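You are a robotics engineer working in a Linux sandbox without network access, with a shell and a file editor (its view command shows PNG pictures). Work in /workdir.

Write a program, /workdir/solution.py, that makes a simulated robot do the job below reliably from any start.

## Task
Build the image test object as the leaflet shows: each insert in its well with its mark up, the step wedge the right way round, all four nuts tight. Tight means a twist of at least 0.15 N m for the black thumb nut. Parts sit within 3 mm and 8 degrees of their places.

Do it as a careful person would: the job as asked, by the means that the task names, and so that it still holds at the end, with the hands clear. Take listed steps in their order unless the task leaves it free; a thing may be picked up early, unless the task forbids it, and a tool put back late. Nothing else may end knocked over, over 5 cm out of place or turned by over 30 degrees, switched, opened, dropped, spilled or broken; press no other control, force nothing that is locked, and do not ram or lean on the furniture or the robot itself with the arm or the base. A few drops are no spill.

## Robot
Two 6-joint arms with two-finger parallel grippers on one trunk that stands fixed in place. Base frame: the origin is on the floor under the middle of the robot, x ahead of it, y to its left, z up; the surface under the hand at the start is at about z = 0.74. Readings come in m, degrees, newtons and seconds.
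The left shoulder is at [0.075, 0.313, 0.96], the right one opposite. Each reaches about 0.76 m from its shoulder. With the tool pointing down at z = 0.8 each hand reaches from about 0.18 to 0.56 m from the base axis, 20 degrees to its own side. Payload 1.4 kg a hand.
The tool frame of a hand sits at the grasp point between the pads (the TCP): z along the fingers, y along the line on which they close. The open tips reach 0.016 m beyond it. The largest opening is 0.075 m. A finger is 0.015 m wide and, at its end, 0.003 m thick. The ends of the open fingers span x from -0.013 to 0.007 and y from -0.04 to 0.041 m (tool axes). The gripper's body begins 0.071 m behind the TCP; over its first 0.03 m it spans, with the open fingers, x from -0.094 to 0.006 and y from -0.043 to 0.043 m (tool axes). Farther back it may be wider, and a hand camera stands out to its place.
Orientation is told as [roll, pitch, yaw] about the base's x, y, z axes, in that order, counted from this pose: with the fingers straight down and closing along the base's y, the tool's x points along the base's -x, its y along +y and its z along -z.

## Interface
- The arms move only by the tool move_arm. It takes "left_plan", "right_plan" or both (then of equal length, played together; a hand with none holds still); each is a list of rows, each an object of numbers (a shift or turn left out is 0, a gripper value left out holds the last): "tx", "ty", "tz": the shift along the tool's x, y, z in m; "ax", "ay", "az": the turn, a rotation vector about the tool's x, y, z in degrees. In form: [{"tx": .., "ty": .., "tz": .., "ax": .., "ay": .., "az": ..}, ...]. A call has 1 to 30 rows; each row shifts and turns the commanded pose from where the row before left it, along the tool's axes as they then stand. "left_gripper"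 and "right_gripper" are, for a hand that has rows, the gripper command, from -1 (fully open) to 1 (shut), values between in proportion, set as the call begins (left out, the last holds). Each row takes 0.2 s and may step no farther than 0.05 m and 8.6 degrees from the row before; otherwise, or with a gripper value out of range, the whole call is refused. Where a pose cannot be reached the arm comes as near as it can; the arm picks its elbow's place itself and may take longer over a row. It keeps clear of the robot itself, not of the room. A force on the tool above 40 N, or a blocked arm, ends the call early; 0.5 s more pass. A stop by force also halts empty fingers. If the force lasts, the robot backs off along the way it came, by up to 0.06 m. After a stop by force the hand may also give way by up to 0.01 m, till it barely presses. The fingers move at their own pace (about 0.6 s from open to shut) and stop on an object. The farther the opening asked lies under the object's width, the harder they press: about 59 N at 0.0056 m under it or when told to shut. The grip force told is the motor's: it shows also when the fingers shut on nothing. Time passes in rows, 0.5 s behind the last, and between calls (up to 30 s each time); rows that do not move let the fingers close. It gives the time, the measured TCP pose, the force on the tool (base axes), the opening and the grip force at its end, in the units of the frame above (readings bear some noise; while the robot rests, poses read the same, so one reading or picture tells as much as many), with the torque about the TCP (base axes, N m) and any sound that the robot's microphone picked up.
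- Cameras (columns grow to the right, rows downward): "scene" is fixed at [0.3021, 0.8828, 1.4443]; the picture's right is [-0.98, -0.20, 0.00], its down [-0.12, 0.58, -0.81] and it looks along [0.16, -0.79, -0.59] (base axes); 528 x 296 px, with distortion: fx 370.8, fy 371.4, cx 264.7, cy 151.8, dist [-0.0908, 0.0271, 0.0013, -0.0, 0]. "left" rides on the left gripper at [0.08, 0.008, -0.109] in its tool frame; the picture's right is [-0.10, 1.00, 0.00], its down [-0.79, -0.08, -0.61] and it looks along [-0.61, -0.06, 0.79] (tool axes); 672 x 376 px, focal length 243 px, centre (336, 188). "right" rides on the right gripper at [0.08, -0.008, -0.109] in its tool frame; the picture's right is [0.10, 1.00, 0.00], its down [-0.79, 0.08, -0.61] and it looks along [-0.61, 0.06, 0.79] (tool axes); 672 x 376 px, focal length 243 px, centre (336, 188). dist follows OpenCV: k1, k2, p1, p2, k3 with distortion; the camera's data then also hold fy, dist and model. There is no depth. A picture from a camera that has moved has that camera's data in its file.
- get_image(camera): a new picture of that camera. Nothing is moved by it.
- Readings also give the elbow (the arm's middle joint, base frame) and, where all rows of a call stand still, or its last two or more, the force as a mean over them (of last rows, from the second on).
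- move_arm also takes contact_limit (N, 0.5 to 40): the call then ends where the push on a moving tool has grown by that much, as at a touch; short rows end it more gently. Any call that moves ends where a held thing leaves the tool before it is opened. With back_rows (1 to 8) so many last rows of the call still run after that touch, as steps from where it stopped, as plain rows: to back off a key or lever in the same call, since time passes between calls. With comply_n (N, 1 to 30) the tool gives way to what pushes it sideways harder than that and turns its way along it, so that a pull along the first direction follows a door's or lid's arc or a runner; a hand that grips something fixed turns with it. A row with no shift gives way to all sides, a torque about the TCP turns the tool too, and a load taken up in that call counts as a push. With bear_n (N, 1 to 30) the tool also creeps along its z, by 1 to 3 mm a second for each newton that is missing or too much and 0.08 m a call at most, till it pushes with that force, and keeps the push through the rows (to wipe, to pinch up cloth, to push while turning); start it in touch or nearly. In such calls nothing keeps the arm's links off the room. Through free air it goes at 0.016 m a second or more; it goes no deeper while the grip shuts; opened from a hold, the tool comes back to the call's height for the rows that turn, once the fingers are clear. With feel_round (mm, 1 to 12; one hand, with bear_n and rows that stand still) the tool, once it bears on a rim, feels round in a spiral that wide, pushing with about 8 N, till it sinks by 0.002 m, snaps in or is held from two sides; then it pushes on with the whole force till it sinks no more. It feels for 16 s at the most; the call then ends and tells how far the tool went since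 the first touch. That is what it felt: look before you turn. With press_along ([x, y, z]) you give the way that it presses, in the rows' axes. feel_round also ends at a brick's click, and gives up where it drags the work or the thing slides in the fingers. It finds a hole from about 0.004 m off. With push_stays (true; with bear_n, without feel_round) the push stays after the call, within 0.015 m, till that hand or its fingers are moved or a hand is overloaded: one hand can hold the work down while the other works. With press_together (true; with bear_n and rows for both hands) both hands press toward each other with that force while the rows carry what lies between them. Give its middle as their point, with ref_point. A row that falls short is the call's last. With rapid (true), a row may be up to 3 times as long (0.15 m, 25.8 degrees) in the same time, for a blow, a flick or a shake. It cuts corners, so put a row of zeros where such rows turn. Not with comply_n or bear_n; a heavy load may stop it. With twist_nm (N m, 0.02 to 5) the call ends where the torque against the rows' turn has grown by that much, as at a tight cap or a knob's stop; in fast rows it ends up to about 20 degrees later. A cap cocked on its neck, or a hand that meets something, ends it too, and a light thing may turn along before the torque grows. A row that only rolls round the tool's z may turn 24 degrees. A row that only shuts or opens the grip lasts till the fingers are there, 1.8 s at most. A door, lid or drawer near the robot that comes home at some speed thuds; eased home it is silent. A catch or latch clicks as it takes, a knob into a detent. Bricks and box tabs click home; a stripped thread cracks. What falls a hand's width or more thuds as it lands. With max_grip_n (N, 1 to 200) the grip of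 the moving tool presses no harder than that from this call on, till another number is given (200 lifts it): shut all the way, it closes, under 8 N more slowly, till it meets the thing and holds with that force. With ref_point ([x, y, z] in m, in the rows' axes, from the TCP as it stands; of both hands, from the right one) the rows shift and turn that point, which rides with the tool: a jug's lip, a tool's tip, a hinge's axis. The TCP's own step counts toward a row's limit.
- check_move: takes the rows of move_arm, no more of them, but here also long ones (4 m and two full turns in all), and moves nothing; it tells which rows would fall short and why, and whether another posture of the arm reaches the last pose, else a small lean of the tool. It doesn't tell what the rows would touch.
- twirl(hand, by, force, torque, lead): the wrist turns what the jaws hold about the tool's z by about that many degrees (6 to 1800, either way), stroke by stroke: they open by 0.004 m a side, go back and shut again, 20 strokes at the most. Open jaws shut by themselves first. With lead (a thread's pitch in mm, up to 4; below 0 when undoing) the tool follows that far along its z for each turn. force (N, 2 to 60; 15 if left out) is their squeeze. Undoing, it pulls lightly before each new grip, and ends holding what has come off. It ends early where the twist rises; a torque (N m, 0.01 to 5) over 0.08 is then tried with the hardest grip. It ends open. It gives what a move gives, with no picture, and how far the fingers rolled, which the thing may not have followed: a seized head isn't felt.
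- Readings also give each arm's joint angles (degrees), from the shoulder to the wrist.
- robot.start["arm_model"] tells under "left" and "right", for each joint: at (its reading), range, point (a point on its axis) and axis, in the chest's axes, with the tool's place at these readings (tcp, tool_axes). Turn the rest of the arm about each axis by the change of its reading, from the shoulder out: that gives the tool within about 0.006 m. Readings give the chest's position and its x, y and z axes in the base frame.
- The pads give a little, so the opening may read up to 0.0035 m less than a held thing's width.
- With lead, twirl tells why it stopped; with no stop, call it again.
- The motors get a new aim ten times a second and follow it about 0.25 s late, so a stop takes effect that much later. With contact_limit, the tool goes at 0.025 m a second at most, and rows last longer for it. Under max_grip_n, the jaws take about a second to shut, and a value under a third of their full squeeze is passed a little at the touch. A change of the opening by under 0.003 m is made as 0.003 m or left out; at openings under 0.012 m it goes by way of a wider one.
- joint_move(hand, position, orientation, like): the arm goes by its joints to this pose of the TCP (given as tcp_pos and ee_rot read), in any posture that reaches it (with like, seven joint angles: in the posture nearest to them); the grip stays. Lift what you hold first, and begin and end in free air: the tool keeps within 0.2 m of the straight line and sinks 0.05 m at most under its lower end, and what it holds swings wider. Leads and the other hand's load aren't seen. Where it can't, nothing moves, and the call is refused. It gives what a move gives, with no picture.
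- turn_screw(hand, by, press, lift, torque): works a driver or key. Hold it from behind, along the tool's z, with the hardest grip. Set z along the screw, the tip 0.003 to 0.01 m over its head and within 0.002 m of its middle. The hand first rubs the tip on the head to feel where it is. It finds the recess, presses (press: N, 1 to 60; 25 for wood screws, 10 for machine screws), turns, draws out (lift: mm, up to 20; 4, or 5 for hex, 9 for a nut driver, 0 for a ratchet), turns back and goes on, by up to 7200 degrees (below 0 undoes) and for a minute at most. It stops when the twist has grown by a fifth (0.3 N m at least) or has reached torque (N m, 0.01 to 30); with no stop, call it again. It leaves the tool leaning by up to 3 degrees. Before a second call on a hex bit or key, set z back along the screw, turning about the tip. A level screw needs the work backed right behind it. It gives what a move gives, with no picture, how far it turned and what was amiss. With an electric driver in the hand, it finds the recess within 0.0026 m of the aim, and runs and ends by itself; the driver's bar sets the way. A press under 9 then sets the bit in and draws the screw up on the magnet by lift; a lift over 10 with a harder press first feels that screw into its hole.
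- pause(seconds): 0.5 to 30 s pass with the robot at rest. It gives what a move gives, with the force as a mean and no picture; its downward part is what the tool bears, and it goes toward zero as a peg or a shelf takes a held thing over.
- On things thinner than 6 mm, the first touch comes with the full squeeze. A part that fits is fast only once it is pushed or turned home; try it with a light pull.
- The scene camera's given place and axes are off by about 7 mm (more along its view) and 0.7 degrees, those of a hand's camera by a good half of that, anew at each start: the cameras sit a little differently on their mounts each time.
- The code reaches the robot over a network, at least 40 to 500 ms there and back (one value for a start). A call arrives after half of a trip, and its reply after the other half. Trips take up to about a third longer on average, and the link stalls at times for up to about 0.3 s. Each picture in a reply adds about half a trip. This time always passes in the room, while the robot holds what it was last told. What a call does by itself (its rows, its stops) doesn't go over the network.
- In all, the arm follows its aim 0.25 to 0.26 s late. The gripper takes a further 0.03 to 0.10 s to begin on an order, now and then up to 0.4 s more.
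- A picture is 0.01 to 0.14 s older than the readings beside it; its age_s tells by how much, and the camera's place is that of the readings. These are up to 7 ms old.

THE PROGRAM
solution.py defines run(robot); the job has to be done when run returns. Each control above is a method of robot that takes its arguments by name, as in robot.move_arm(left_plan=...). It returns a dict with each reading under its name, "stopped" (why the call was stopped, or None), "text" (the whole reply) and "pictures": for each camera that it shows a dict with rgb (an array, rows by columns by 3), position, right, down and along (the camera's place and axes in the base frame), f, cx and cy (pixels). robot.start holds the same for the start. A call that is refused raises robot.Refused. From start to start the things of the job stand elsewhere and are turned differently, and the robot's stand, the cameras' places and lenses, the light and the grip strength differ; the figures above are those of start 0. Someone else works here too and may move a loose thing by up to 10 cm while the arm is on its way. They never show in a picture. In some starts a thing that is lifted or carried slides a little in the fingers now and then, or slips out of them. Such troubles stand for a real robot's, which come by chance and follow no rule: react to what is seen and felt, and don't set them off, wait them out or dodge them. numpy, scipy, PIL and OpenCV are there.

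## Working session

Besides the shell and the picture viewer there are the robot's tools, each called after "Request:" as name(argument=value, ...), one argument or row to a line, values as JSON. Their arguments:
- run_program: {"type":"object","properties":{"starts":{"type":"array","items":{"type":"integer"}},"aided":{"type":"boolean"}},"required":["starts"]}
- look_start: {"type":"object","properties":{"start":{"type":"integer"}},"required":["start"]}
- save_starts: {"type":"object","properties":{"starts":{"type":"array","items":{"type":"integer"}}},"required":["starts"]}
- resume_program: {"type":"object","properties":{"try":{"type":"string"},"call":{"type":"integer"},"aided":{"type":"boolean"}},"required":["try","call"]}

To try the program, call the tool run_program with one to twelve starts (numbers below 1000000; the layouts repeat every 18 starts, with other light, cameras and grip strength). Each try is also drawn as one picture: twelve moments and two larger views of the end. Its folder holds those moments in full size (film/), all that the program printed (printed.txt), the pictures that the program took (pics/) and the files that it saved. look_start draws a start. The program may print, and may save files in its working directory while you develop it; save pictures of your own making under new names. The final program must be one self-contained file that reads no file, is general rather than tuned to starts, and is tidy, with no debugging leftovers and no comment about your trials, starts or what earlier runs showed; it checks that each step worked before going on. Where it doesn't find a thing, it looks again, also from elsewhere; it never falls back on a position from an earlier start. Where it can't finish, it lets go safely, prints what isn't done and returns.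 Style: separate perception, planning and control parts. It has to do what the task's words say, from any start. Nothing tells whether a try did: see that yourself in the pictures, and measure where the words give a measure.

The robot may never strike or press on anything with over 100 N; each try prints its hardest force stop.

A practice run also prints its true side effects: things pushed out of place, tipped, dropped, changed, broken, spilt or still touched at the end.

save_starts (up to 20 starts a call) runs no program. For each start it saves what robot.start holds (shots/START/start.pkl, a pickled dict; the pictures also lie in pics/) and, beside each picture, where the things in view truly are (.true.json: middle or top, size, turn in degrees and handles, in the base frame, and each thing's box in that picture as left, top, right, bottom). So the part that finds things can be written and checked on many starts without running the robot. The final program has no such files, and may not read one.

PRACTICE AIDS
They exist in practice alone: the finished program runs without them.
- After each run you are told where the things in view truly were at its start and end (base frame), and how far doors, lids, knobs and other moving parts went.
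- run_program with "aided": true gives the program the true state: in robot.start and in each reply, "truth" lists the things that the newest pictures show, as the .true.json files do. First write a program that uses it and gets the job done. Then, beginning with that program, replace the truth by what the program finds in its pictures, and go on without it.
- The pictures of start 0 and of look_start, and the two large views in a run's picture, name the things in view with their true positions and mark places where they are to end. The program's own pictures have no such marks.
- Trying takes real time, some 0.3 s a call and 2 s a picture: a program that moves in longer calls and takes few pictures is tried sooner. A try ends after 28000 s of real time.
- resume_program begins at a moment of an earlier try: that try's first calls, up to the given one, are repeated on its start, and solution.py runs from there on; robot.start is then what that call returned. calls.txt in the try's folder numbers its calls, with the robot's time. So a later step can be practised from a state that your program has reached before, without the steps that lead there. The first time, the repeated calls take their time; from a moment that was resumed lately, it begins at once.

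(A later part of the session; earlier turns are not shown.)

Request:
run_program(
  starts=[20000,20001,20002,20003,20004,20005,20006,20007],
  aided=true,
)

```text
start 20000: the program ran to its end; ended at 696 s after 343 calls; force stops 0; side effects: none; picture: runs/048_start20000/film.png
truly, at the start (base frame, m): pink insert plate middle [0.537, 0.061, 0.766], turned -179.0 degrees; blue fibre insert middle [0.545, 0.29, 0.758], turned -90.0 degrees; yellow speck insert middle [0.649, 0.356, 0.758], turned -90.0 degrees; green mass insert middle [0.597, 0.224, 0.758], turned -90.0 degrees; green mass insert middle [0.649, 0.29, 0.758], turned -90.0 degrees; blue fibre insert middle [0.597, 0.356, 0.758], turned -90.0 degrees; yellow speck insert middle [0.545, 0.224, 0.758], turned -90.0 degrees; yellow speck insert middle [0.597, 0.29, 0.758], turned -90.0 degrees; green mass insert middle [0.545, 0.356, 0.758], turned -90.0 degrees; blue fibre insert middle [0.649, 0.224, 0.758], turned -90.0 degrees; step wedge middle [0.441, 0.254, 0.758], turned 0.0 degrees; clear cover plate middle [0.529, -0.175, 0.753], turned 5.0 degrees; red contrast plug middle [0.436, -0.292, 0.755], turned -85.0 degrees; white spacer middle [0.493, 0.356, 0.753], turned -90.0 degrees; white spacer middle [0.493, 0.29, 0.753], turned -90.0 degrees; white spacer middle [0.493, 0.224, 0.753], turned -90.0 degrees
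truly, at the end (base frame, m): pink insert plate middle [0.353, -0.003, 0.766], turned 101.0 degrees; blue fibre insert middle [0.325, -0.063, 0.764], turned 105.0 degrees; yellow speck insert middle [0.4, -0.049, 0.764], turned -116.0 degrees; green mass insert middle [0.311, 0.013, 0.764], turned 33.0 degrees; green mass insert middle [0.393, -0.012, 0.764], turned -169.0 degrees; blue fibre insert middle [0.386, 0.026, 0.764], turned -79.0 degrees; yellow speck insert middle [0.319, -0.025, 0.764], turned 173.0 degrees; yellow speck insert middle [0.348, 0.02, 0.764], turned -116.0 degrees; green mass insert middle [0.363, -0.056, 0.764], turned -97.0 degrees; blue fibre insert middle [0.356, -0.018, 0.764], turned -81.0 degrees; step wedge middle [0.342, 0.056, 0.764], turned 100.0 degrees; clear cover plate middle [0.352, -0.003, 0.788], turned 100.0 degrees; red contrast plug middle [0.436, -0.292, 0.755], turned -85.0 degrees; white spacer middle [0.39, 0.093, 0.77], turned -115.0 degrees; white spacer middle [0.284, 0.072, 0.77], turned -134.0 degrees; white spacer middle [0.422, -0.077, 0.77], turned -133.0 degrees

start 20001: the program ran to its end; ended at 702 s after 336 calls; force stops 0; side effects: none; picture: runs/048_start20001/film.png
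truly, at the start (base frame, m): pink insert plate middle [0.456, -0.005, 0.766], turned 179.0 degrees; blue fibre insert middle [0.545, 0.29, 0.758], turned -90.0 degrees; yellow speck insert middle [0.649, 0.356, 0.758], turned -90.0 degrees; green mass insert middle [0.597, 0.224, 0.758], turned -90.0 degrees; green mass insert middle [0.649, 0.29, 0.758], turned -90.0 degrees; blue fibre insert middle [0.597, 0.356, 0.758], turned -90.0 degrees; yellow speck insert middle [0.545, 0.224, 0.758], turned -90.0 degrees; yellow speck insert middle [0.597, 0.29, 0.758], turned -90.0 degrees; green mass insert middle [0.545, 0.356, 0.758], turned -90.0 degrees; blue fibre insert middle [0.649, 0.224, 0.758], turned -90.0 degrees; step wedge middle [0.441, 0.254, 0.758], turned 0.0 degrees; clear cover plate middle [0.545, -0.176, 0.753], turned 0.0 degrees; red contrast plug middle [0.253, -0.242, 0.751], turned 144.0 degrees; white spacer middle [0.493, 0.356, 0.753], turned -90.0 degrees; white spacer middle [0.493, 0.29, 0.753], turned -90.0 degrees; white spacer middle [0.493, 0.224, 0.753], turned -90.0 degrees
truly, at the end (base frame, m): pink insert plate middle [0.338, 0.0, 0.766], turned 100.0 degrees; blue fibre insert middle [0.309, -0.059, 0.764], turned 101.0 degrees; yellow speck insert middle [0.384, -0.047, 0.764], turned -116.0 degrees; green mass insert middle [0.346, -0.052, 0.764], turned 3.0 degrees; green mass insert middle [0.378, -0.009, 0.764], turned -171.0 degrees; blue fibre insert middle [0.372, 0.029, 0.764], turned -82.0 degrees; yellow speck insert middle [0.302, -0.022, 0.764], turned 171.0 degrees; yellow speck insert middle [0.334, 0.022, 0.764], turned 171.0 degrees; green mass insert middle [0.296, 0.016, 0.764], turned 118.0 degrees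; blue fibre insert middle [0.34, -0.016, 0.764], turned -82.0 degrees; step wedge middle [0.328, 0.059, 0.764], turned 99.0 degrees; clear cover plate middle [0.337, 0.0, 0.788], turned -80.0 degrees; white spacer middle [0.376, 0.095, 0.77], turned -139.0 degrees; white spacer middle [0.27, 0.076, 0.77], turned -152.0 degrees; white spacer middle [0.405, -0.075, 0.77], turned -135.0 degrees; white spacer middle [0.298, -0.093, 0.77], turned -175.0 degrees

start 20002: the program ran to its end; ended at 686 s after 341 calls; force stops 0; side effects: none; picture: runs/048_start20002/film.png
truly, at the start (base frame, m): pink insert plate middle [0.463, 0.134, 0.766], turned 98.0 degrees; blue fibre insert middle [0.545, 0.39, 0.758], turned -90.0 degrees; yellow speck insert middle [0.649, 0.456, 0.758], turned -90.0 degrees; green mass insert middle [0.597, 0.324, 0.758], turned -90.0 degrees; green mass insert middle [0.649, 0.39, 0.758], turned -90.0 degrees; blue fibre insert middle [0.597, 0.456, 0.758], turned -90.0 degrees; yellow speck insert middle [0.545, 0.324, 0.758], turned -90.0 degrees; yellow speck insert middle [0.597, 0.39, 0.758], turned -90.0 degrees; green mass insert middle [0.545, 0.456, 0.758], turned -90.0 degrees; blue fibre insert middle [0.649, 0.324, 0.758], turned -90.0 degrees; step wedge middle [0.441, 0.354, 0.758], turned 0.0 degrees; clear cover plate middle [0.556, -0.079, 0.753], turned -4.0 degrees; red contrast plug middle [0.35, -0.17, 0.751], turned -40.0 degrees; white spacer middle [0.493, 0.456, 0.753], turned -90.0 degrees; white spacer middle [0.493, 0.39, 0.753], turned -90.0 degrees; white spacer middle [0.493, 0.324, 0.753], turned -90.0 degrees
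truly, at the end (base frame, m): pink insert plate middle [0.338, -0.017, 0.766], turned 88.0 degrees; blue fibre insert middle [0.298, -0.069, 0.764], turned -91.0 degrees; yellow speck insert middle [0.374, -0.073, 0.764], turned -127.0 degrees; green mass insert middle [0.3, 0.006, 0.764], turned 132.0 degrees; green mass insert middle [0.336, -0.071, 0.764], turned 177.0 degrees; blue fibre insert middle [0.376, 0.004, 0.764], turned -91.0 degrees; yellow speck insert middle [0.299, -0.032, 0.764], turned -128.0 degrees; yellow speck insert middle [0.34, 0.005, 0.764], turned -124.0 degrees; green mass insert middle [0.375, -0.035, 0.764], turned -128.0 degrees; blue fibre insert middle [0.337, -0.034, 0.764], turned -93.0 degrees; step wedge middle [0.341, 0.042, 0.764], turned 87.0 degrees; clear cover plate middle [0.338, -0.016, 0.788], turned -92.0 degrees; red contrast plug middle [0.35, -0.17, 0.751], turned -40.0 degrees; white spacer middle [0.395, 0.066, 0.77], turned -128.0 degrees; white spacer middle [0.287, 0.07, 0.77], turned -147.0 degrees; white spacer middle [0.388, -0.105, 0.77], turned -146.0 degrees

start 20003: the program ran to its end; ended at 861 s after 373 calls; force stops 0; side effects: none; picture: runs/048_start20003/film.png
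truly, at the start (base frame, m): pink insert plate middle [0.462, -0.017, 0.766], turned 108.0 degrees; blue fibre insert middle [0.545, 0.24, 0.758], turned -90.0 degrees; yellow speck insert middle [0.649, 0.306, 0.758], turned -90.0 degrees; green mass insert middle [0.597, 0.174, 0.758], turned -90.0 degrees; green mass insert middle [0.649, 0.24, 0.758], turned -90.0 degrees; blue fibre insert middle [0.597, 0.306, 0.758], turned -90.0 degrees; yellow speck insert middle [0.545, 0.174, 0.758], turned -90.0 degrees; yellow speck insert middle [0.597, 0.24, 0.758], turned -90.0 degrees; green mass insert middle [0.545, 0.306, 0.758], turned -90.0 degrees; blue fibre insert middle [0.649, 0.174, 0.758], turned -90.0 degrees; step wedge middle [0.441, 0.204, 0.758], turned 0.0 degrees; clear cover plate middle [0.545, -0.226, 0.753], turned 0.0 degrees; red contrast plug middle [0.282, -0.229, 0.751], turned 0.0 degrees; white spacer middle [0.493, 0.306, 0.753], turned -90.0 degrees; white spacer middle [0.493, 0.24, 0.753], turned -90.0 degrees; white spacer middle [0.493, 0.174, 0.753], turned -90.0 degrees
truly, at the end (base frame, m): pink insert plate middle [0.338, 0.005, 0.766], turned 100.0 degrees; blue fibre insert middle [0.31, -0.054, 0.764], turned 98.0 degrees; yellow speck insert middle [0.384, -0.041, 0.764], turned -118.0 degrees; green mass insert middle [0.296, 0.021, 0.764], turned -149.0 degrees; green mass insert middle [0.378, -0.004, 0.764], turned 116.0 degrees; blue fibre insert middle [0.371, 0.033, 0.764], turned -81.0 degrees; yellow speck insert middle [0.335, 0.027, 0.764], turned 27.0 degrees; yellow speck insert middle [0.303, -0.017, 0.764], turned 172.0 degrees; green mass insert middle [0.347, -0.048, 0.764], turned 117.0 degrees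; blue fibre insert middle [0.341, -0.011, 0.764], turned -81.0 degrees; step wedge middle [0.329, 0.064, 0.764], turned 99.0 degrees; clear cover plate middle [0.337, 0.005, 0.788], turned 100.0 degrees; red contrast plug middle [0.282, -0.229, 0.751], turned 0.0 degrees; white spacer middle [0.376, 0.099, 0.77], turned -107.0 degrees; white spacer middle [0.27, 0.081, 0.77], turned 171.0 degrees; white spacer middle [0.406, -0.071, 0.77], turned -112.0 degrees

start 20004: the program ran to its end; ended at 790 s after 374 calls; force stops 0; side effects: none; picture: runs/048_start20004/film.png
truly, at the start (base frame, m): pink insert plate middle [0.504, 0.044, 0.766], turned -93.0 degrees; blue fibre insert middle [0.551, 0.277, 0.758], turned -91.0 degrees; yellow speck insert middle [0.656, 0.34, 0.758], turned -91.0 degrees; green mass insert middle [0.601, 0.21, 0.758], turned -91.0 degrees; green mass insert middle [0.655, 0.274, 0.758], turned -91.0 degrees; blue fibre insert middle [0.604, 0.342, 0.758], turned -91.0 degrees; yellow speck insert middle [0.549, 0.211, 0.758], turned -91.0 degrees; yellow speck insert middle [0.603, 0.276, 0.758], turned -91.0 degrees; green mass insert middle [0.552, 0.343, 0.758], turned -91.0 degrees; blue fibre insert middle [0.653, 0.208, 0.758], turned -91.0 degrees; step wedge middle [0.446, 0.243, 0.758], turned -1.0 degrees; clear cover plate middle [0.561, -0.168, 0.753], turned -1.0 degrees; red contrast plug middle [0.33, -0.184, 0.751], turned 27.0 degrees; white spacer middle [0.501, 0.344, 0.753], turned -91.0 degrees; white spacer middle [0.499, 0.278, 0.753], turned -91.0 degrees; white spacer middle [0.497, 0.212, 0.753], turned -91.0 degrees
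truly, at the end (base frame, m): pink insert plate middle [0.338, -0.023, 0.766], turned -92.0 degrees; yellow speck insert middle [0.302, 0.032, 0.764], turned 125.0 degrees; green mass insert middle [0.375, -0.045, 0.764], turned 179.0 degrees; green mass insert middle [0.301, -0.006, 0.764], turned 178.0 degrees; blue fibre insert middle [0.299, -0.043, 0.764], turned 88.0 degrees; yellow speck insert middle [0.376, -0.008, 0.764], turned -91.0 degrees; yellow speck insert middle [0.337, -0.044, 0.764], turned -165.0 degrees; green mass insert middle [0.339, 0.032, 0.764], turned -110.0 degrees; blue fibre insert middle [0.339, -0.007, 0.764], turned -92.0 degrees; step wedge middle [0.337, -0.082, 0.764], turned -92.0 degrees; clear cover plate middle [0.337, -0.024, 0.788], turned 88.0 degrees; red contrast plug middle [0.33, -0.184, 0.751], turned 27.0 degrees; white spacer middle [0.282, -0.107, 0.77], turned -171.0 degrees; white spacer middle [0.389, -0.111, 0.77], turned -147.0 degrees; white spacer middle [0.287, 0.065, 0.77], turned -126.0 degrees; black thumb nut middle [0.666, -0.28, 0.751], turned -88.0 degrees

start 20005: the program ran to its end; ended at 818 s after 413 calls; force stops 0; side effects: none; picture: runs/048_start20005/film.png
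truly, at the start (base frame, m): pink insert plate middle [0.478, -0.064, 0.766], turned -81.0 degrees; blue fibre insert middle [0.545, 0.19, 0.758], turned -90.0 degrees; yellow speck insert middle [0.649, 0.256, 0.758], turned -90.0 degrees; green mass insert middle [0.597, 0.124, 0.758], turned -90.0 degrees; green mass insert middle [0.649, 0.19, 0.758], turned -90.0 degrees; blue fibre insert middle [0.597, 0.256, 0.758], turned -90.0 degrees; yellow speck insert middle [0.545, 0.124, 0.758], turned -90.0 degrees; yellow speck insert middle [0.597, 0.19, 0.758], turned -90.0 degrees; green mass insert middle [0.545, 0.256, 0.758], turned -90.0 degrees; blue fibre insert middle [0.649, 0.124, 0.758], turned -90.0 degrees; step wedge middle [0.441, 0.154, 0.758], turned 0.0 degrees; clear cover plate middle [0.545, -0.276, 0.753], turned 0.0 degrees; red contrast plug middle [0.319, -0.384, 0.751], turned 58.0 degrees; white spacer middle [0.493, 0.256, 0.753], turned -90.0 degrees; white spacer middle [0.493, 0.19, 0.753], turned -90.0 degrees; white spacer middle [0.493, 0.124, 0.753], turned -90.0 degrees
truly, at the end (base frame, m): pink insert plate middle [0.341, -0.001, 0.766], turned -81.0 degrees; blue fibre insert middle [0.369, 0.058, 0.764], turned -81.0 degrees; yellow speck insert middle [0.295, 0.047, 0.764], turned -151.0 degrees; green mass insert middle [0.382, -0.017, 0.764], turned -159.0 degrees; green mass insert middle [0.3, 0.009, 0.764], turned -138.0 degrees; blue fibre insert middle [0.306, -0.028, 0.764], turned 98.0 degrees; yellow speck insert middle [0.375, 0.02, 0.764], turned -10.0 degrees; yellow speck insert middle [0.343, -0.023, 0.764], turned -153.0 degrees; green mass insert middle [0.333, 0.052, 0.764], turned -10.0 degrees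; blue fibre insert middle [0.339, 0.014, 0.764], turned -78.0 degrees; step wedge middle [0.35, -0.06, 0.764], turned -82.0 degrees; clear cover plate middle [0.341, -0.001, 0.788], turned 99.0 degrees; red contrast plug middle [0.319, -0.384, 0.751], turned 58.0 degrees; white spacer middle [0.301, -0.094, 0.77], turned -130.0 degrees; white spacer middle [0.407, -0.078, 0.77], turned 138.0 degrees; white spacer middle [0.274, 0.076, 0.77], turned -155.0 degrees

start 20006: the program ran to its end; ended at 737 s after 345 calls; force stops 0; side effects: none; picture: runs/048_start20006/film.png
truly, at the start (base frame, m): pink insert plate middle [0.457, -0.084, 0.766], turned -162.0 degrees; blue fibre insert middle [0.547, 0.166, 0.758], turned -86.0 degrees; yellow speck insert middle [0.646, 0.239, 0.758], turned -86.0 degrees; green mass insert middle [0.604, 0.104, 0.758], turned -86.0 degrees; green mass insert middle [0.651, 0.174, 0.758], turned -86.0 degrees; blue fibre insert middle [0.594, 0.236, 0.758], turned -86.0 degrees; yellow speck insert middle [0.552, 0.1, 0.758], turned -86.0 degrees; yellow speck insert middle [0.599, 0.17, 0.758], turned -86.0 degrees; green mass insert middle [0.542, 0.232, 0.758], turned -86.0 degrees; blue fibre insert middle [0.655, 0.108, 0.758], turned -86.0 degrees; step wedge middle [0.446, 0.123, 0.758], turned 4.0 degrees; clear cover plate middle [0.545, -0.276, 0.753], turned 0.0 degrees; red contrast plug middle [0.304, -0.333, 0.751], turned -118.0 degrees; white spacer middle [0.49, 0.228, 0.753], turned -86.0 degrees; white spacer middle [0.495, 0.162, 0.753], turned -86.0 degrees; white spacer middle [0.5, 0.096, 0.753], turned -86.0 degrees
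truly, at the end (base frame, m): pink insert plate middle [0.327, -0.018, 0.766], turned -92.0 degrees; blue fibre insert middle [0.367, 0.035, 0.764], turned -92.0 degrees; yellow speck insert middle [0.292, 0.038, 0.764], turned -172.0 degrees; green mass insert middle [0.364, -0.042, 0.764], turned 89.0 degrees; green mass insert middle [0.29, -0.001, 0.764], turned -161.0 degrees; blue fibre insert middle [0.288, -0.039, 0.764], turned -92.0 degrees; yellow speck insert middle [0.366, -0.003, 0.764], turned 52.0 degrees; yellow speck insert middle [0.326, -0.041, 0.764], turned -165.0 degrees; green mass insert middle [0.329, 0.035, 0.764], turned -108.0 degrees; blue fibre insert middle [0.328, -0.003, 0.764], turned -93.0 degrees; step wedge middle [0.325, -0.077, 0.764], turned -92.0 degrees; clear cover plate middle [0.328, -0.019, 0.788], turned 88.0 degrees; red contrast plug middle [0.304, -0.333, 0.751], turned -118.0 degrees; white spacer middle [0.27, -0.102, 0.77], turned -143.0 degrees; white spacer middle [0.377, -0.106, 0.77], turned 146.0 degrees; white spacer middle [0.276, 0.069, 0.77], turned -52.0 degrees

start 20007: the program ran to its end; ended at 779 s after 371 calls; force stops 0; side effects: none; picture: runs/048_start20007/film.png
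truly, at the start (base frame, m): pink insert plate middle [0.467, -0.003, 0.766], turned -78.0 degrees; blue fibre insert middle [0.545, 0.24, 0.758], turned -90.0 degrees; yellow speck insert middle [0.649, 0.306, 0.758], turned -90.0 degrees; green mass insert middle [0.597, 0.174, 0.758], turned -90.0 degrees; green mass insert middle [0.649, 0.24, 0.758], turned -90.0 degrees; blue fibre insert middle [0.597, 0.306, 0.758], turned -90.0 degrees; yellow speck insert middle [0.545, 0.174, 0.758], turned -90.0 degrees; yellow speck insert middle [0.597, 0.24, 0.758], turned -90.0 degrees; green mass insert middle [0.545, 0.306, 0.758], turned -90.0 degrees; blue fibre insert middle [0.649, 0.174, 0.758], turned -90.0 degrees; step wedge middle [0.441, 0.204, 0.758], turned 0.0 degrees; clear cover plate middle [0.551, -0.211, 0.753], turned -2.0 degrees; red contrast plug middle [0.444, -0.315, 0.755], turned -92.0 degrees; white spacer middle [0.493, 0.306, 0.753], turned -90.0 degrees; white spacer middle [0.493, 0.24, 0.753], turned -90.0 degrees; white spacer middle [0.493, 0.174, 0.753], turned -90.0 degrees
truly, at the end (base frame, m): pink insert plate middle [0.344, -0.005, 0.766], turned -80.0 degrees; blue fibre insert middle [0.371, 0.055, 0.764], turned -80.0 degrees; yellow speck insert middle [0.297, 0.041, 0.764], turned -152.0 degrees; green mass insert middle [0.385, -0.02, 0.764], turned -150.0 degrees; green mass insert middle [0.304, 0.004, 0.764], turned -170.0 degrees; blue fibre insert middle [0.34, 0.011, 0.764], turned -80.0 degrees; yellow speck insert middle [0.378, 0.018, 0.764], turned -152.0 degrees; yellow speck insert middle [0.347, -0.026, 0.764], turned -152.0 degrees; green mass insert middle [0.333, 0.049, 0.764], turned 118.0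 degrees; blue fibre insert middle [0.309, -0.033, 0.764], turned 101.0 degrees; step wedge middle [0.355, -0.063, 0.764], turned -80.0 degrees; clear cover plate middle [0.345, -0.005, 0.788], turned 100.0 degrees; red contrast plug middle [0.444, -0.315, 0.755], turned -92.0 degrees; white spacer middle [0.306, -0.099, 0.77], turned -117.0 degrees; white spacer middle [0.412, -0.081, 0.77], turned -134.0 degrees; white spacer middle [0.275, 0.07, 0.77], turned -129.0 degrees
```

```bash
cd /workdir && for s in 0 1 2 3 4 5 6 7; do echo == $s; ./ev 048_start2000$s; grep "CHAOS drop" runs/048_start2000$s/dev.txt | sed 's/  */ /g' | tr '\n' ';'; echo; done
```

```text
== 0
[2] CHAOS plan {12, 15, 7} None
[84]  the blue is not where it was.
[158] CHAOS drop green [40.2 3.4 84.5]
[163] grasp 180 green [45. 12.3 75.4] ('L', 152, ([36.8, 30.4]))
[172] grasp 90 green [37. 30.4 75.4] ('L', 62, ([36.8, 40.]))
[252] CHAOS drop spacer [47.2 23.9 84.8]
[315] CHAOS drop cover [52.5 -17.4 84.3]
[325] STOPPED stopped in row 4 (right hand): the held thing left the tool; the commanded pose is now the measu
[325]  stopped in row 4 (right hand): the held thing left the tool.
[158 318s] CHAOS drop green insert [40.2 3.4 84.5];[252 518s] CHAOS drop spacer [47.2 23.9 84.8];[315 644s] CHAOS drop cover [ 52.5 -17.4 84.3];
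== 1
[2] CHAOS plan {15, 13, 7} None
[163] CHAOS drop green [58.6 21.4 82.]
[169] grasp 90 green [57.1 22.9 75.6] ('L', 90, ([38.4, 41.6]))
[192] grasp 90 green [38.6 41.7 75.3] ('L', 62, ([36.8, 30.4]))
[271] SOUND ['heard: thud']
[271] CHAOS drop spacer [40.1 1.2 85.]
[319] CHAOS drop cover [51.4 -13.2 85.7]
[163 342s] CHAOS drop green insert [58.6 21.4 82. ];[271 575s] CHAOS drop spacer [40.1 1.2 85. ];[319 670s] CHAOS drop cover [ 51.4 -13.2 85.7];
== 2
[2] CHAOS plan {12, 15, 7} None
[156] CHAOS drop green [29.6 0.8 83.5]
[168] grasp 90 green [28.9 5.8 77.2] ('L', 90, ([30.4, 27.2]))
[177] grasp 90 green [30.4 27.2 75.2] ('L', 62, ([38.4, 19.2]))
[256] CHAOS drop spacer [49. 39.2 84.9]
[318] CHAOS drop cover [33.1 -1.1 83.6]
[156 307s] CHAOS drop green insert [29.6 0.8 83.5];[256 521s] CHAOS drop spacer [49. 39.2 84.9];[318 647s] CHAOS drop cover [33.1 -1.1 83.6];
== 3
[2] CHAOS plan {4, 14, 15} None
[123] CHAOS drop yellow [51.1 11.9 82.3]
[130] grasp 90 yellow [52.8 18. 75.4] ('L', 90, ([32., 25.6]))
[139] grasp 90 yellow [31.8 25.6 75.1] ('L', 62, ([38.4, 35.2]))
[141] grasp 90 yellow [31.5 25.7 75.1] ('L', 62, ([38.4, 35.2]))
[144] grasp 90 yellow [31.7 25.8 75.] ('L', 62, ([38.4, 35.2]))
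[243]  the green did not go in.
[318] CHAOS drop spacer [44.5 16.6 84.7]
[354] CHAOS drop cover [48.3 -11.5 85.4]
[123 268s] CHAOS drop yellow insert [51.1 11.9 82.3];[318 747s] CHAOS drop spacer [44.5 16.6 84.7];[354 824s] CHAOS drop cover [ 48.3 -11.5 85.4];
== 4
[2] CHAOS plan {15, 6, 14} None
[141] CHAOS drop yellow [36.4 4.4 84.1]
[151] grasp 90 yellow [44.2 5.3 75.] ('L', 90, ([30.4, 19.2]))
[160] grasp 90 yellow [30.3 19.2 74.8] ('L', 62, ([36.8, 22.4]))
[162] grasp 90 yellow [30.1 19.4 75.1] ('R', 90, ([33.6, -32.]))
[182] grasp 90 yellow [33.5 -32.1 75.3] ('R', 62, ([36.8, -24.]))
[193] grasp 180 yellow [35.7 -24.1 75.4] ('R', 152, ([38.4, -19.2]))
[202] grasp 90 yellow [38.7 -19.1 75.5] ('R', 100, ([32., -25.6]))
[211] grasp 90 yellow [32. -25.6 75.1] ('R', 62, ([36.8, -24.]))
[332] CHAOS drop spacer [49.3 23.3 84.5]
[357] CHAOS drop cover [49.4 -8.6 85.7]
[141 282s] CHAOS drop yellow insert [36.4 4.4 84.1];[332 706s] CHAOS drop spacer [49.3 23.3 84.5];[357 757s] CHAOS drop cover [49.4 -8.6 85.7];
== 5
[2] CHAOS plan {8, 13, 15} None
[167] CHAOS drop green [35.2 7.1 84.1]
[177] grasp 90 green [47.6 2.4 75.1] ('R', 120, ([36.8, -19.2]))
[197] grasp 90 green [36.9 -19.2 75.1] ('R', 62, ([38.4, -14.4]))
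[199] grasp 90 green [36.7 -19.4 75.1] ('L', 90, ([35.2, 30.4]))
[202] grasp 90 green [37.1 -19.4 75.1] ('R', 62, ([38.4, -14.4]))
[205] grasp 90 green [36.8 -19.4 75.2] ('L', 90, ([35.2, 30.4]))
[208]  the green does not lie still.
[211] grasp 89 green [37.1 -19.4 75.1] ('R', 61, ([38.4, -14.4]))
[299] CHAOS drop spacer [40.8 15.7 84.7]
[309] grasp 90 spacer [44. 21.4 75.] ('L', 100, ([30.4, 27.2]))
[318] grasp 90 spacer [30.5 27. 74.6] ('L', 62, ([36.8, 17.6]))
[356]  the left arm does not reach there.
[381] CHAOS drop cover [40.8 -4.6 86.]
[388] grasp 20 cover [46.5 -9.7 77.7] ('R', 10, False)
[393] STOPPED stopped in row 5 (right hand): the held thing left the tool; the commanded pose is now the measu
[393]  stopped in row 5 (right hand): the held thing left the tool.
[400] grasp 19 cover [46.9 -9.4 77.7] ('R', 10, False)
[167 309s] CHAOS drop green insert [35.2 7.1 84.1];[299 594s] CHAOS drop spacer [40.8 15.7 84.7];[381 768s] CHAOS drop cover [40.8 -4.6 86. ];
== 6
[2] CHAOS plan {11, 15, 7} None
[156] CHAOS drop green [56.1 6.3 82.4]
[162] grasp 90 green [58.6 11.8 75.6] ('L', 90, ([32., 19.2]))
[171] grasp 90 green [32. 19.1 75.] ('L', 62, ([36.8, 20.8]))
[246] CHAOS drop spacer [28.2 6.8 84.2]
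[325] CHAOS drop cover [48.2 -12.6 85.9]
[156 322s] CHAOS drop green insert [56.1 6.3 82.4];[246 533s] CHAOS drop spacer [28.2 6.8 84.2];[325 702s] CHAOS drop cover [ 48.2 -12.6 85.9];
== 7
[2] CHAOS plan {2, 14, 15} None
[93] CHAOS drop blue [60.9 10.6 83.2]
[98] grasp 90 blue [61. 15.6 75.5] ('L', 90, ([41.6, 41.6]))
[100]  the blue is not where it was.
[107] grasp 90 blue [60.9 15.8 75.6] ('L', 90, ([41.6, 41.6]))
[116] grasp 90 blue [60.9 15.7 75.6] ('L', 90, ([41.6, 41.6]))
[138] grasp 90 blue [41.9 41.7 75.2] ('L', 62, ([36.8, 32.]))
[140] grasp 90 blue [40.9 40.8 75.2] ('L', 62, ([36.8, 38.4]))
[313] CHAOS drop spacer [49.2 29. 84.5]
[349] CHAOS drop cover [34.1 -0.1 83.5]
[93 173s] CHAOS drop blue insert [60.9 10.6 83.2];[313 671s] CHAOS drop spacer [49.2 29. 84.5];[349 742s] CHAOS drop cover [34.1 -0.1 83.5];
```

```bash
cd /workdir && ./sl 048_start20000 310 340 170; echo; ./sl 048_start20005 386 404 170; echo; grep -h "left the tool" runs/04[3-7]*/printed.txt runs/038*/printed.txt | sort | uniq -c; grep -l "left the tool\|left the fingers" runs/04[3-7]*/printed.txt runs/038*/printed.txt
```

```text
[310] move travel<take 32 miss [-1.3 0.5 -2.9 -0.2 0.4 -0.1] w54.0 z774.4
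[311] confirm cover True d [-1.9 3.7 -1.4 0.3 0.2 0.3] err [-3.4 0.3 -2.1]
[312] move slide<take 4 miss [-0.3 -0.2 -0.9 0. 0. 0.1] w54.0 z765.1
[313] close w35.3 28.9
[315] CHAOS drop cover [52.5 -17.4 84.3]
[316] close w0.0 0.1
[316] PRINT Trying again: chaos drop.
[320] plate search<recover None None 
[320] searched cover [(array([52.5, -17.5, 75.1]), 0, np.float64(0.7))]
[320] grasp 0 cover [52.5 -17.5 75.1] ('R', 0, False)
[321] move travel<take 14 miss [0.7 0. 0.4 0.2 -0.1 0.] w55.0 z776.3
[322] confirm cover True d [-0.3 0.1 0.4 0.2 0.2 -0.1] err [-3.1 0.2 -1.4]
[323] move slide<take 4 miss [0.3 0.2 2.8 0.1 -0. -0.1] w55.0 z769.4
[324] close w35.4 28.0
[325] STOPPED stopped in row 4 (right hand): the held thing left the tool; the commanded pose is now the measured one
[325] PRINT Trying again: stopped in row 4 (right hand): the held thing left the tool.
[330] plate search<recover None None 
[330] searched cover [(array([52.1, -17.6, 75.1]), 0, np.float64(0.7))]
[330] grasp 0 cover [52.1 -17.6 75.1] ('R', 0, False)
[331] move travel<take 14 miss [-2.2 -0.6 -3.9 -0.1 0.6 -0.2] w55.0 z772.1
[332] confirm cover True d [-1.1 -0. 0.4 0.2 0.2 -0.1] err [-3.2 -0.6 -1.5]
[333] move slide<take 4 miss [2.1 0.3 3.2 0.1 -0.5 -0.1] w55.0 z769.7
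[334] move slide<take 3 miss [-0.1 -0.2 0.1 -0. 0. 0.] w42.0 z765.6
[335] close w35.3 28.8
[336] move travel<approach<put 23 miss [0.2 -1.3 0.4 -0.1 0. 0.1] w35.3 z824.8
[337] held q0.71 c1.00 s0.58 d [-0.1 -0. 0.1 -0.2 0.6 -0.1]
[337] plate find_plate<approach n227 q0.66 d[-0.6 -1.1 0.3 -0.1 0.6 0.1] err[-3.1 -0.6 0.3 -0.1 0.6 0.]
[338] move slide<put 4 miss [0.2 1. 0.2 0. -0.2 -0.1] w35.3 z820.0
[339] move trace<press<put 8 miss [-0.1 -0.9 -11.3 -0.1 0.4 -0.1] w35.3 z802.5
[339] CONTACT cover -13.3 off [-0.1 -0.9]
[339] SUNK True [-0.1 -0.9 -0.3]

[386] plate search<recover n216 q0.66 d[0.4 -1.7 1. -0.2 -0.2 -0.1] err[-8.5 1.8 1.6 -0.5 -0. -0.3]
[388] plate search<recover n119 q0.83 d[0.8 0.4 -1.4 0.8 -0.3 0.4] err[-7.7 2.2 0.3 0.4 -0.3 0.1]
[388] searched cover [(array([46.5, -9.7, 77.7]), 20, np.float64(0.9))]
[388] grasp 20 cover [46.5 -9.7 77.7] ('R', 10, False)
[389] move travel<take 6 miss [-0.5 -0.3 2.3 -0.1 -0.4 0.] w53.8 z833.8
[390] confirm cover True d [-2.1 -0.3 0.1 -0.1 0.2 0.1] err [-8.5 3.3 -0.7]
[391] move slide<take 8 miss [-0.5 -0.1 -1.7 -0.2 0.3 0.2] w53.8 z791.0
[392] close w35.3 28.7
[393] STOPPED stopped in row 5 (right hand): the held thing left the tool; the commanded pose is now the measured one
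[393] PRINT Trying again: stopped in row 5 (right hand): the held thing left the tool.
[398] plate search<recover n117 q0.67 d[-1.2 -0.3 -0.3 -0.1 -0.3 -0.] err[-8.9 1.9 -0.1 0.3 -0.6 0.1]
[400] plate search<recover None None 
[400] searched cover [(array([46.9, -9.4, 77.7]), 19, np.float64(0.5))]
[400] grasp 19 cover [46.9 -9.4 77.7] ('R', 10, False)
[401] move travel<take 6 miss [-0.9 -0.3 -3.5 -0.1 0.2 0.1] w54.8 z826.7
[402] confirm cover True d [0.1 -1. 0.8 0. 0.2 -0.2] err [-7.2 2.6 0.5]
[403] move slide<take 8 miss [-0.1 -0. 0.1 0.2 -0.1 -0.2] w54.8 z793.1
[404] close w35.5 27.2

      1 Trying again: stopped in row 7 (right hand): the held thing left the tool.
runs/044_start11098/printed.txt
```

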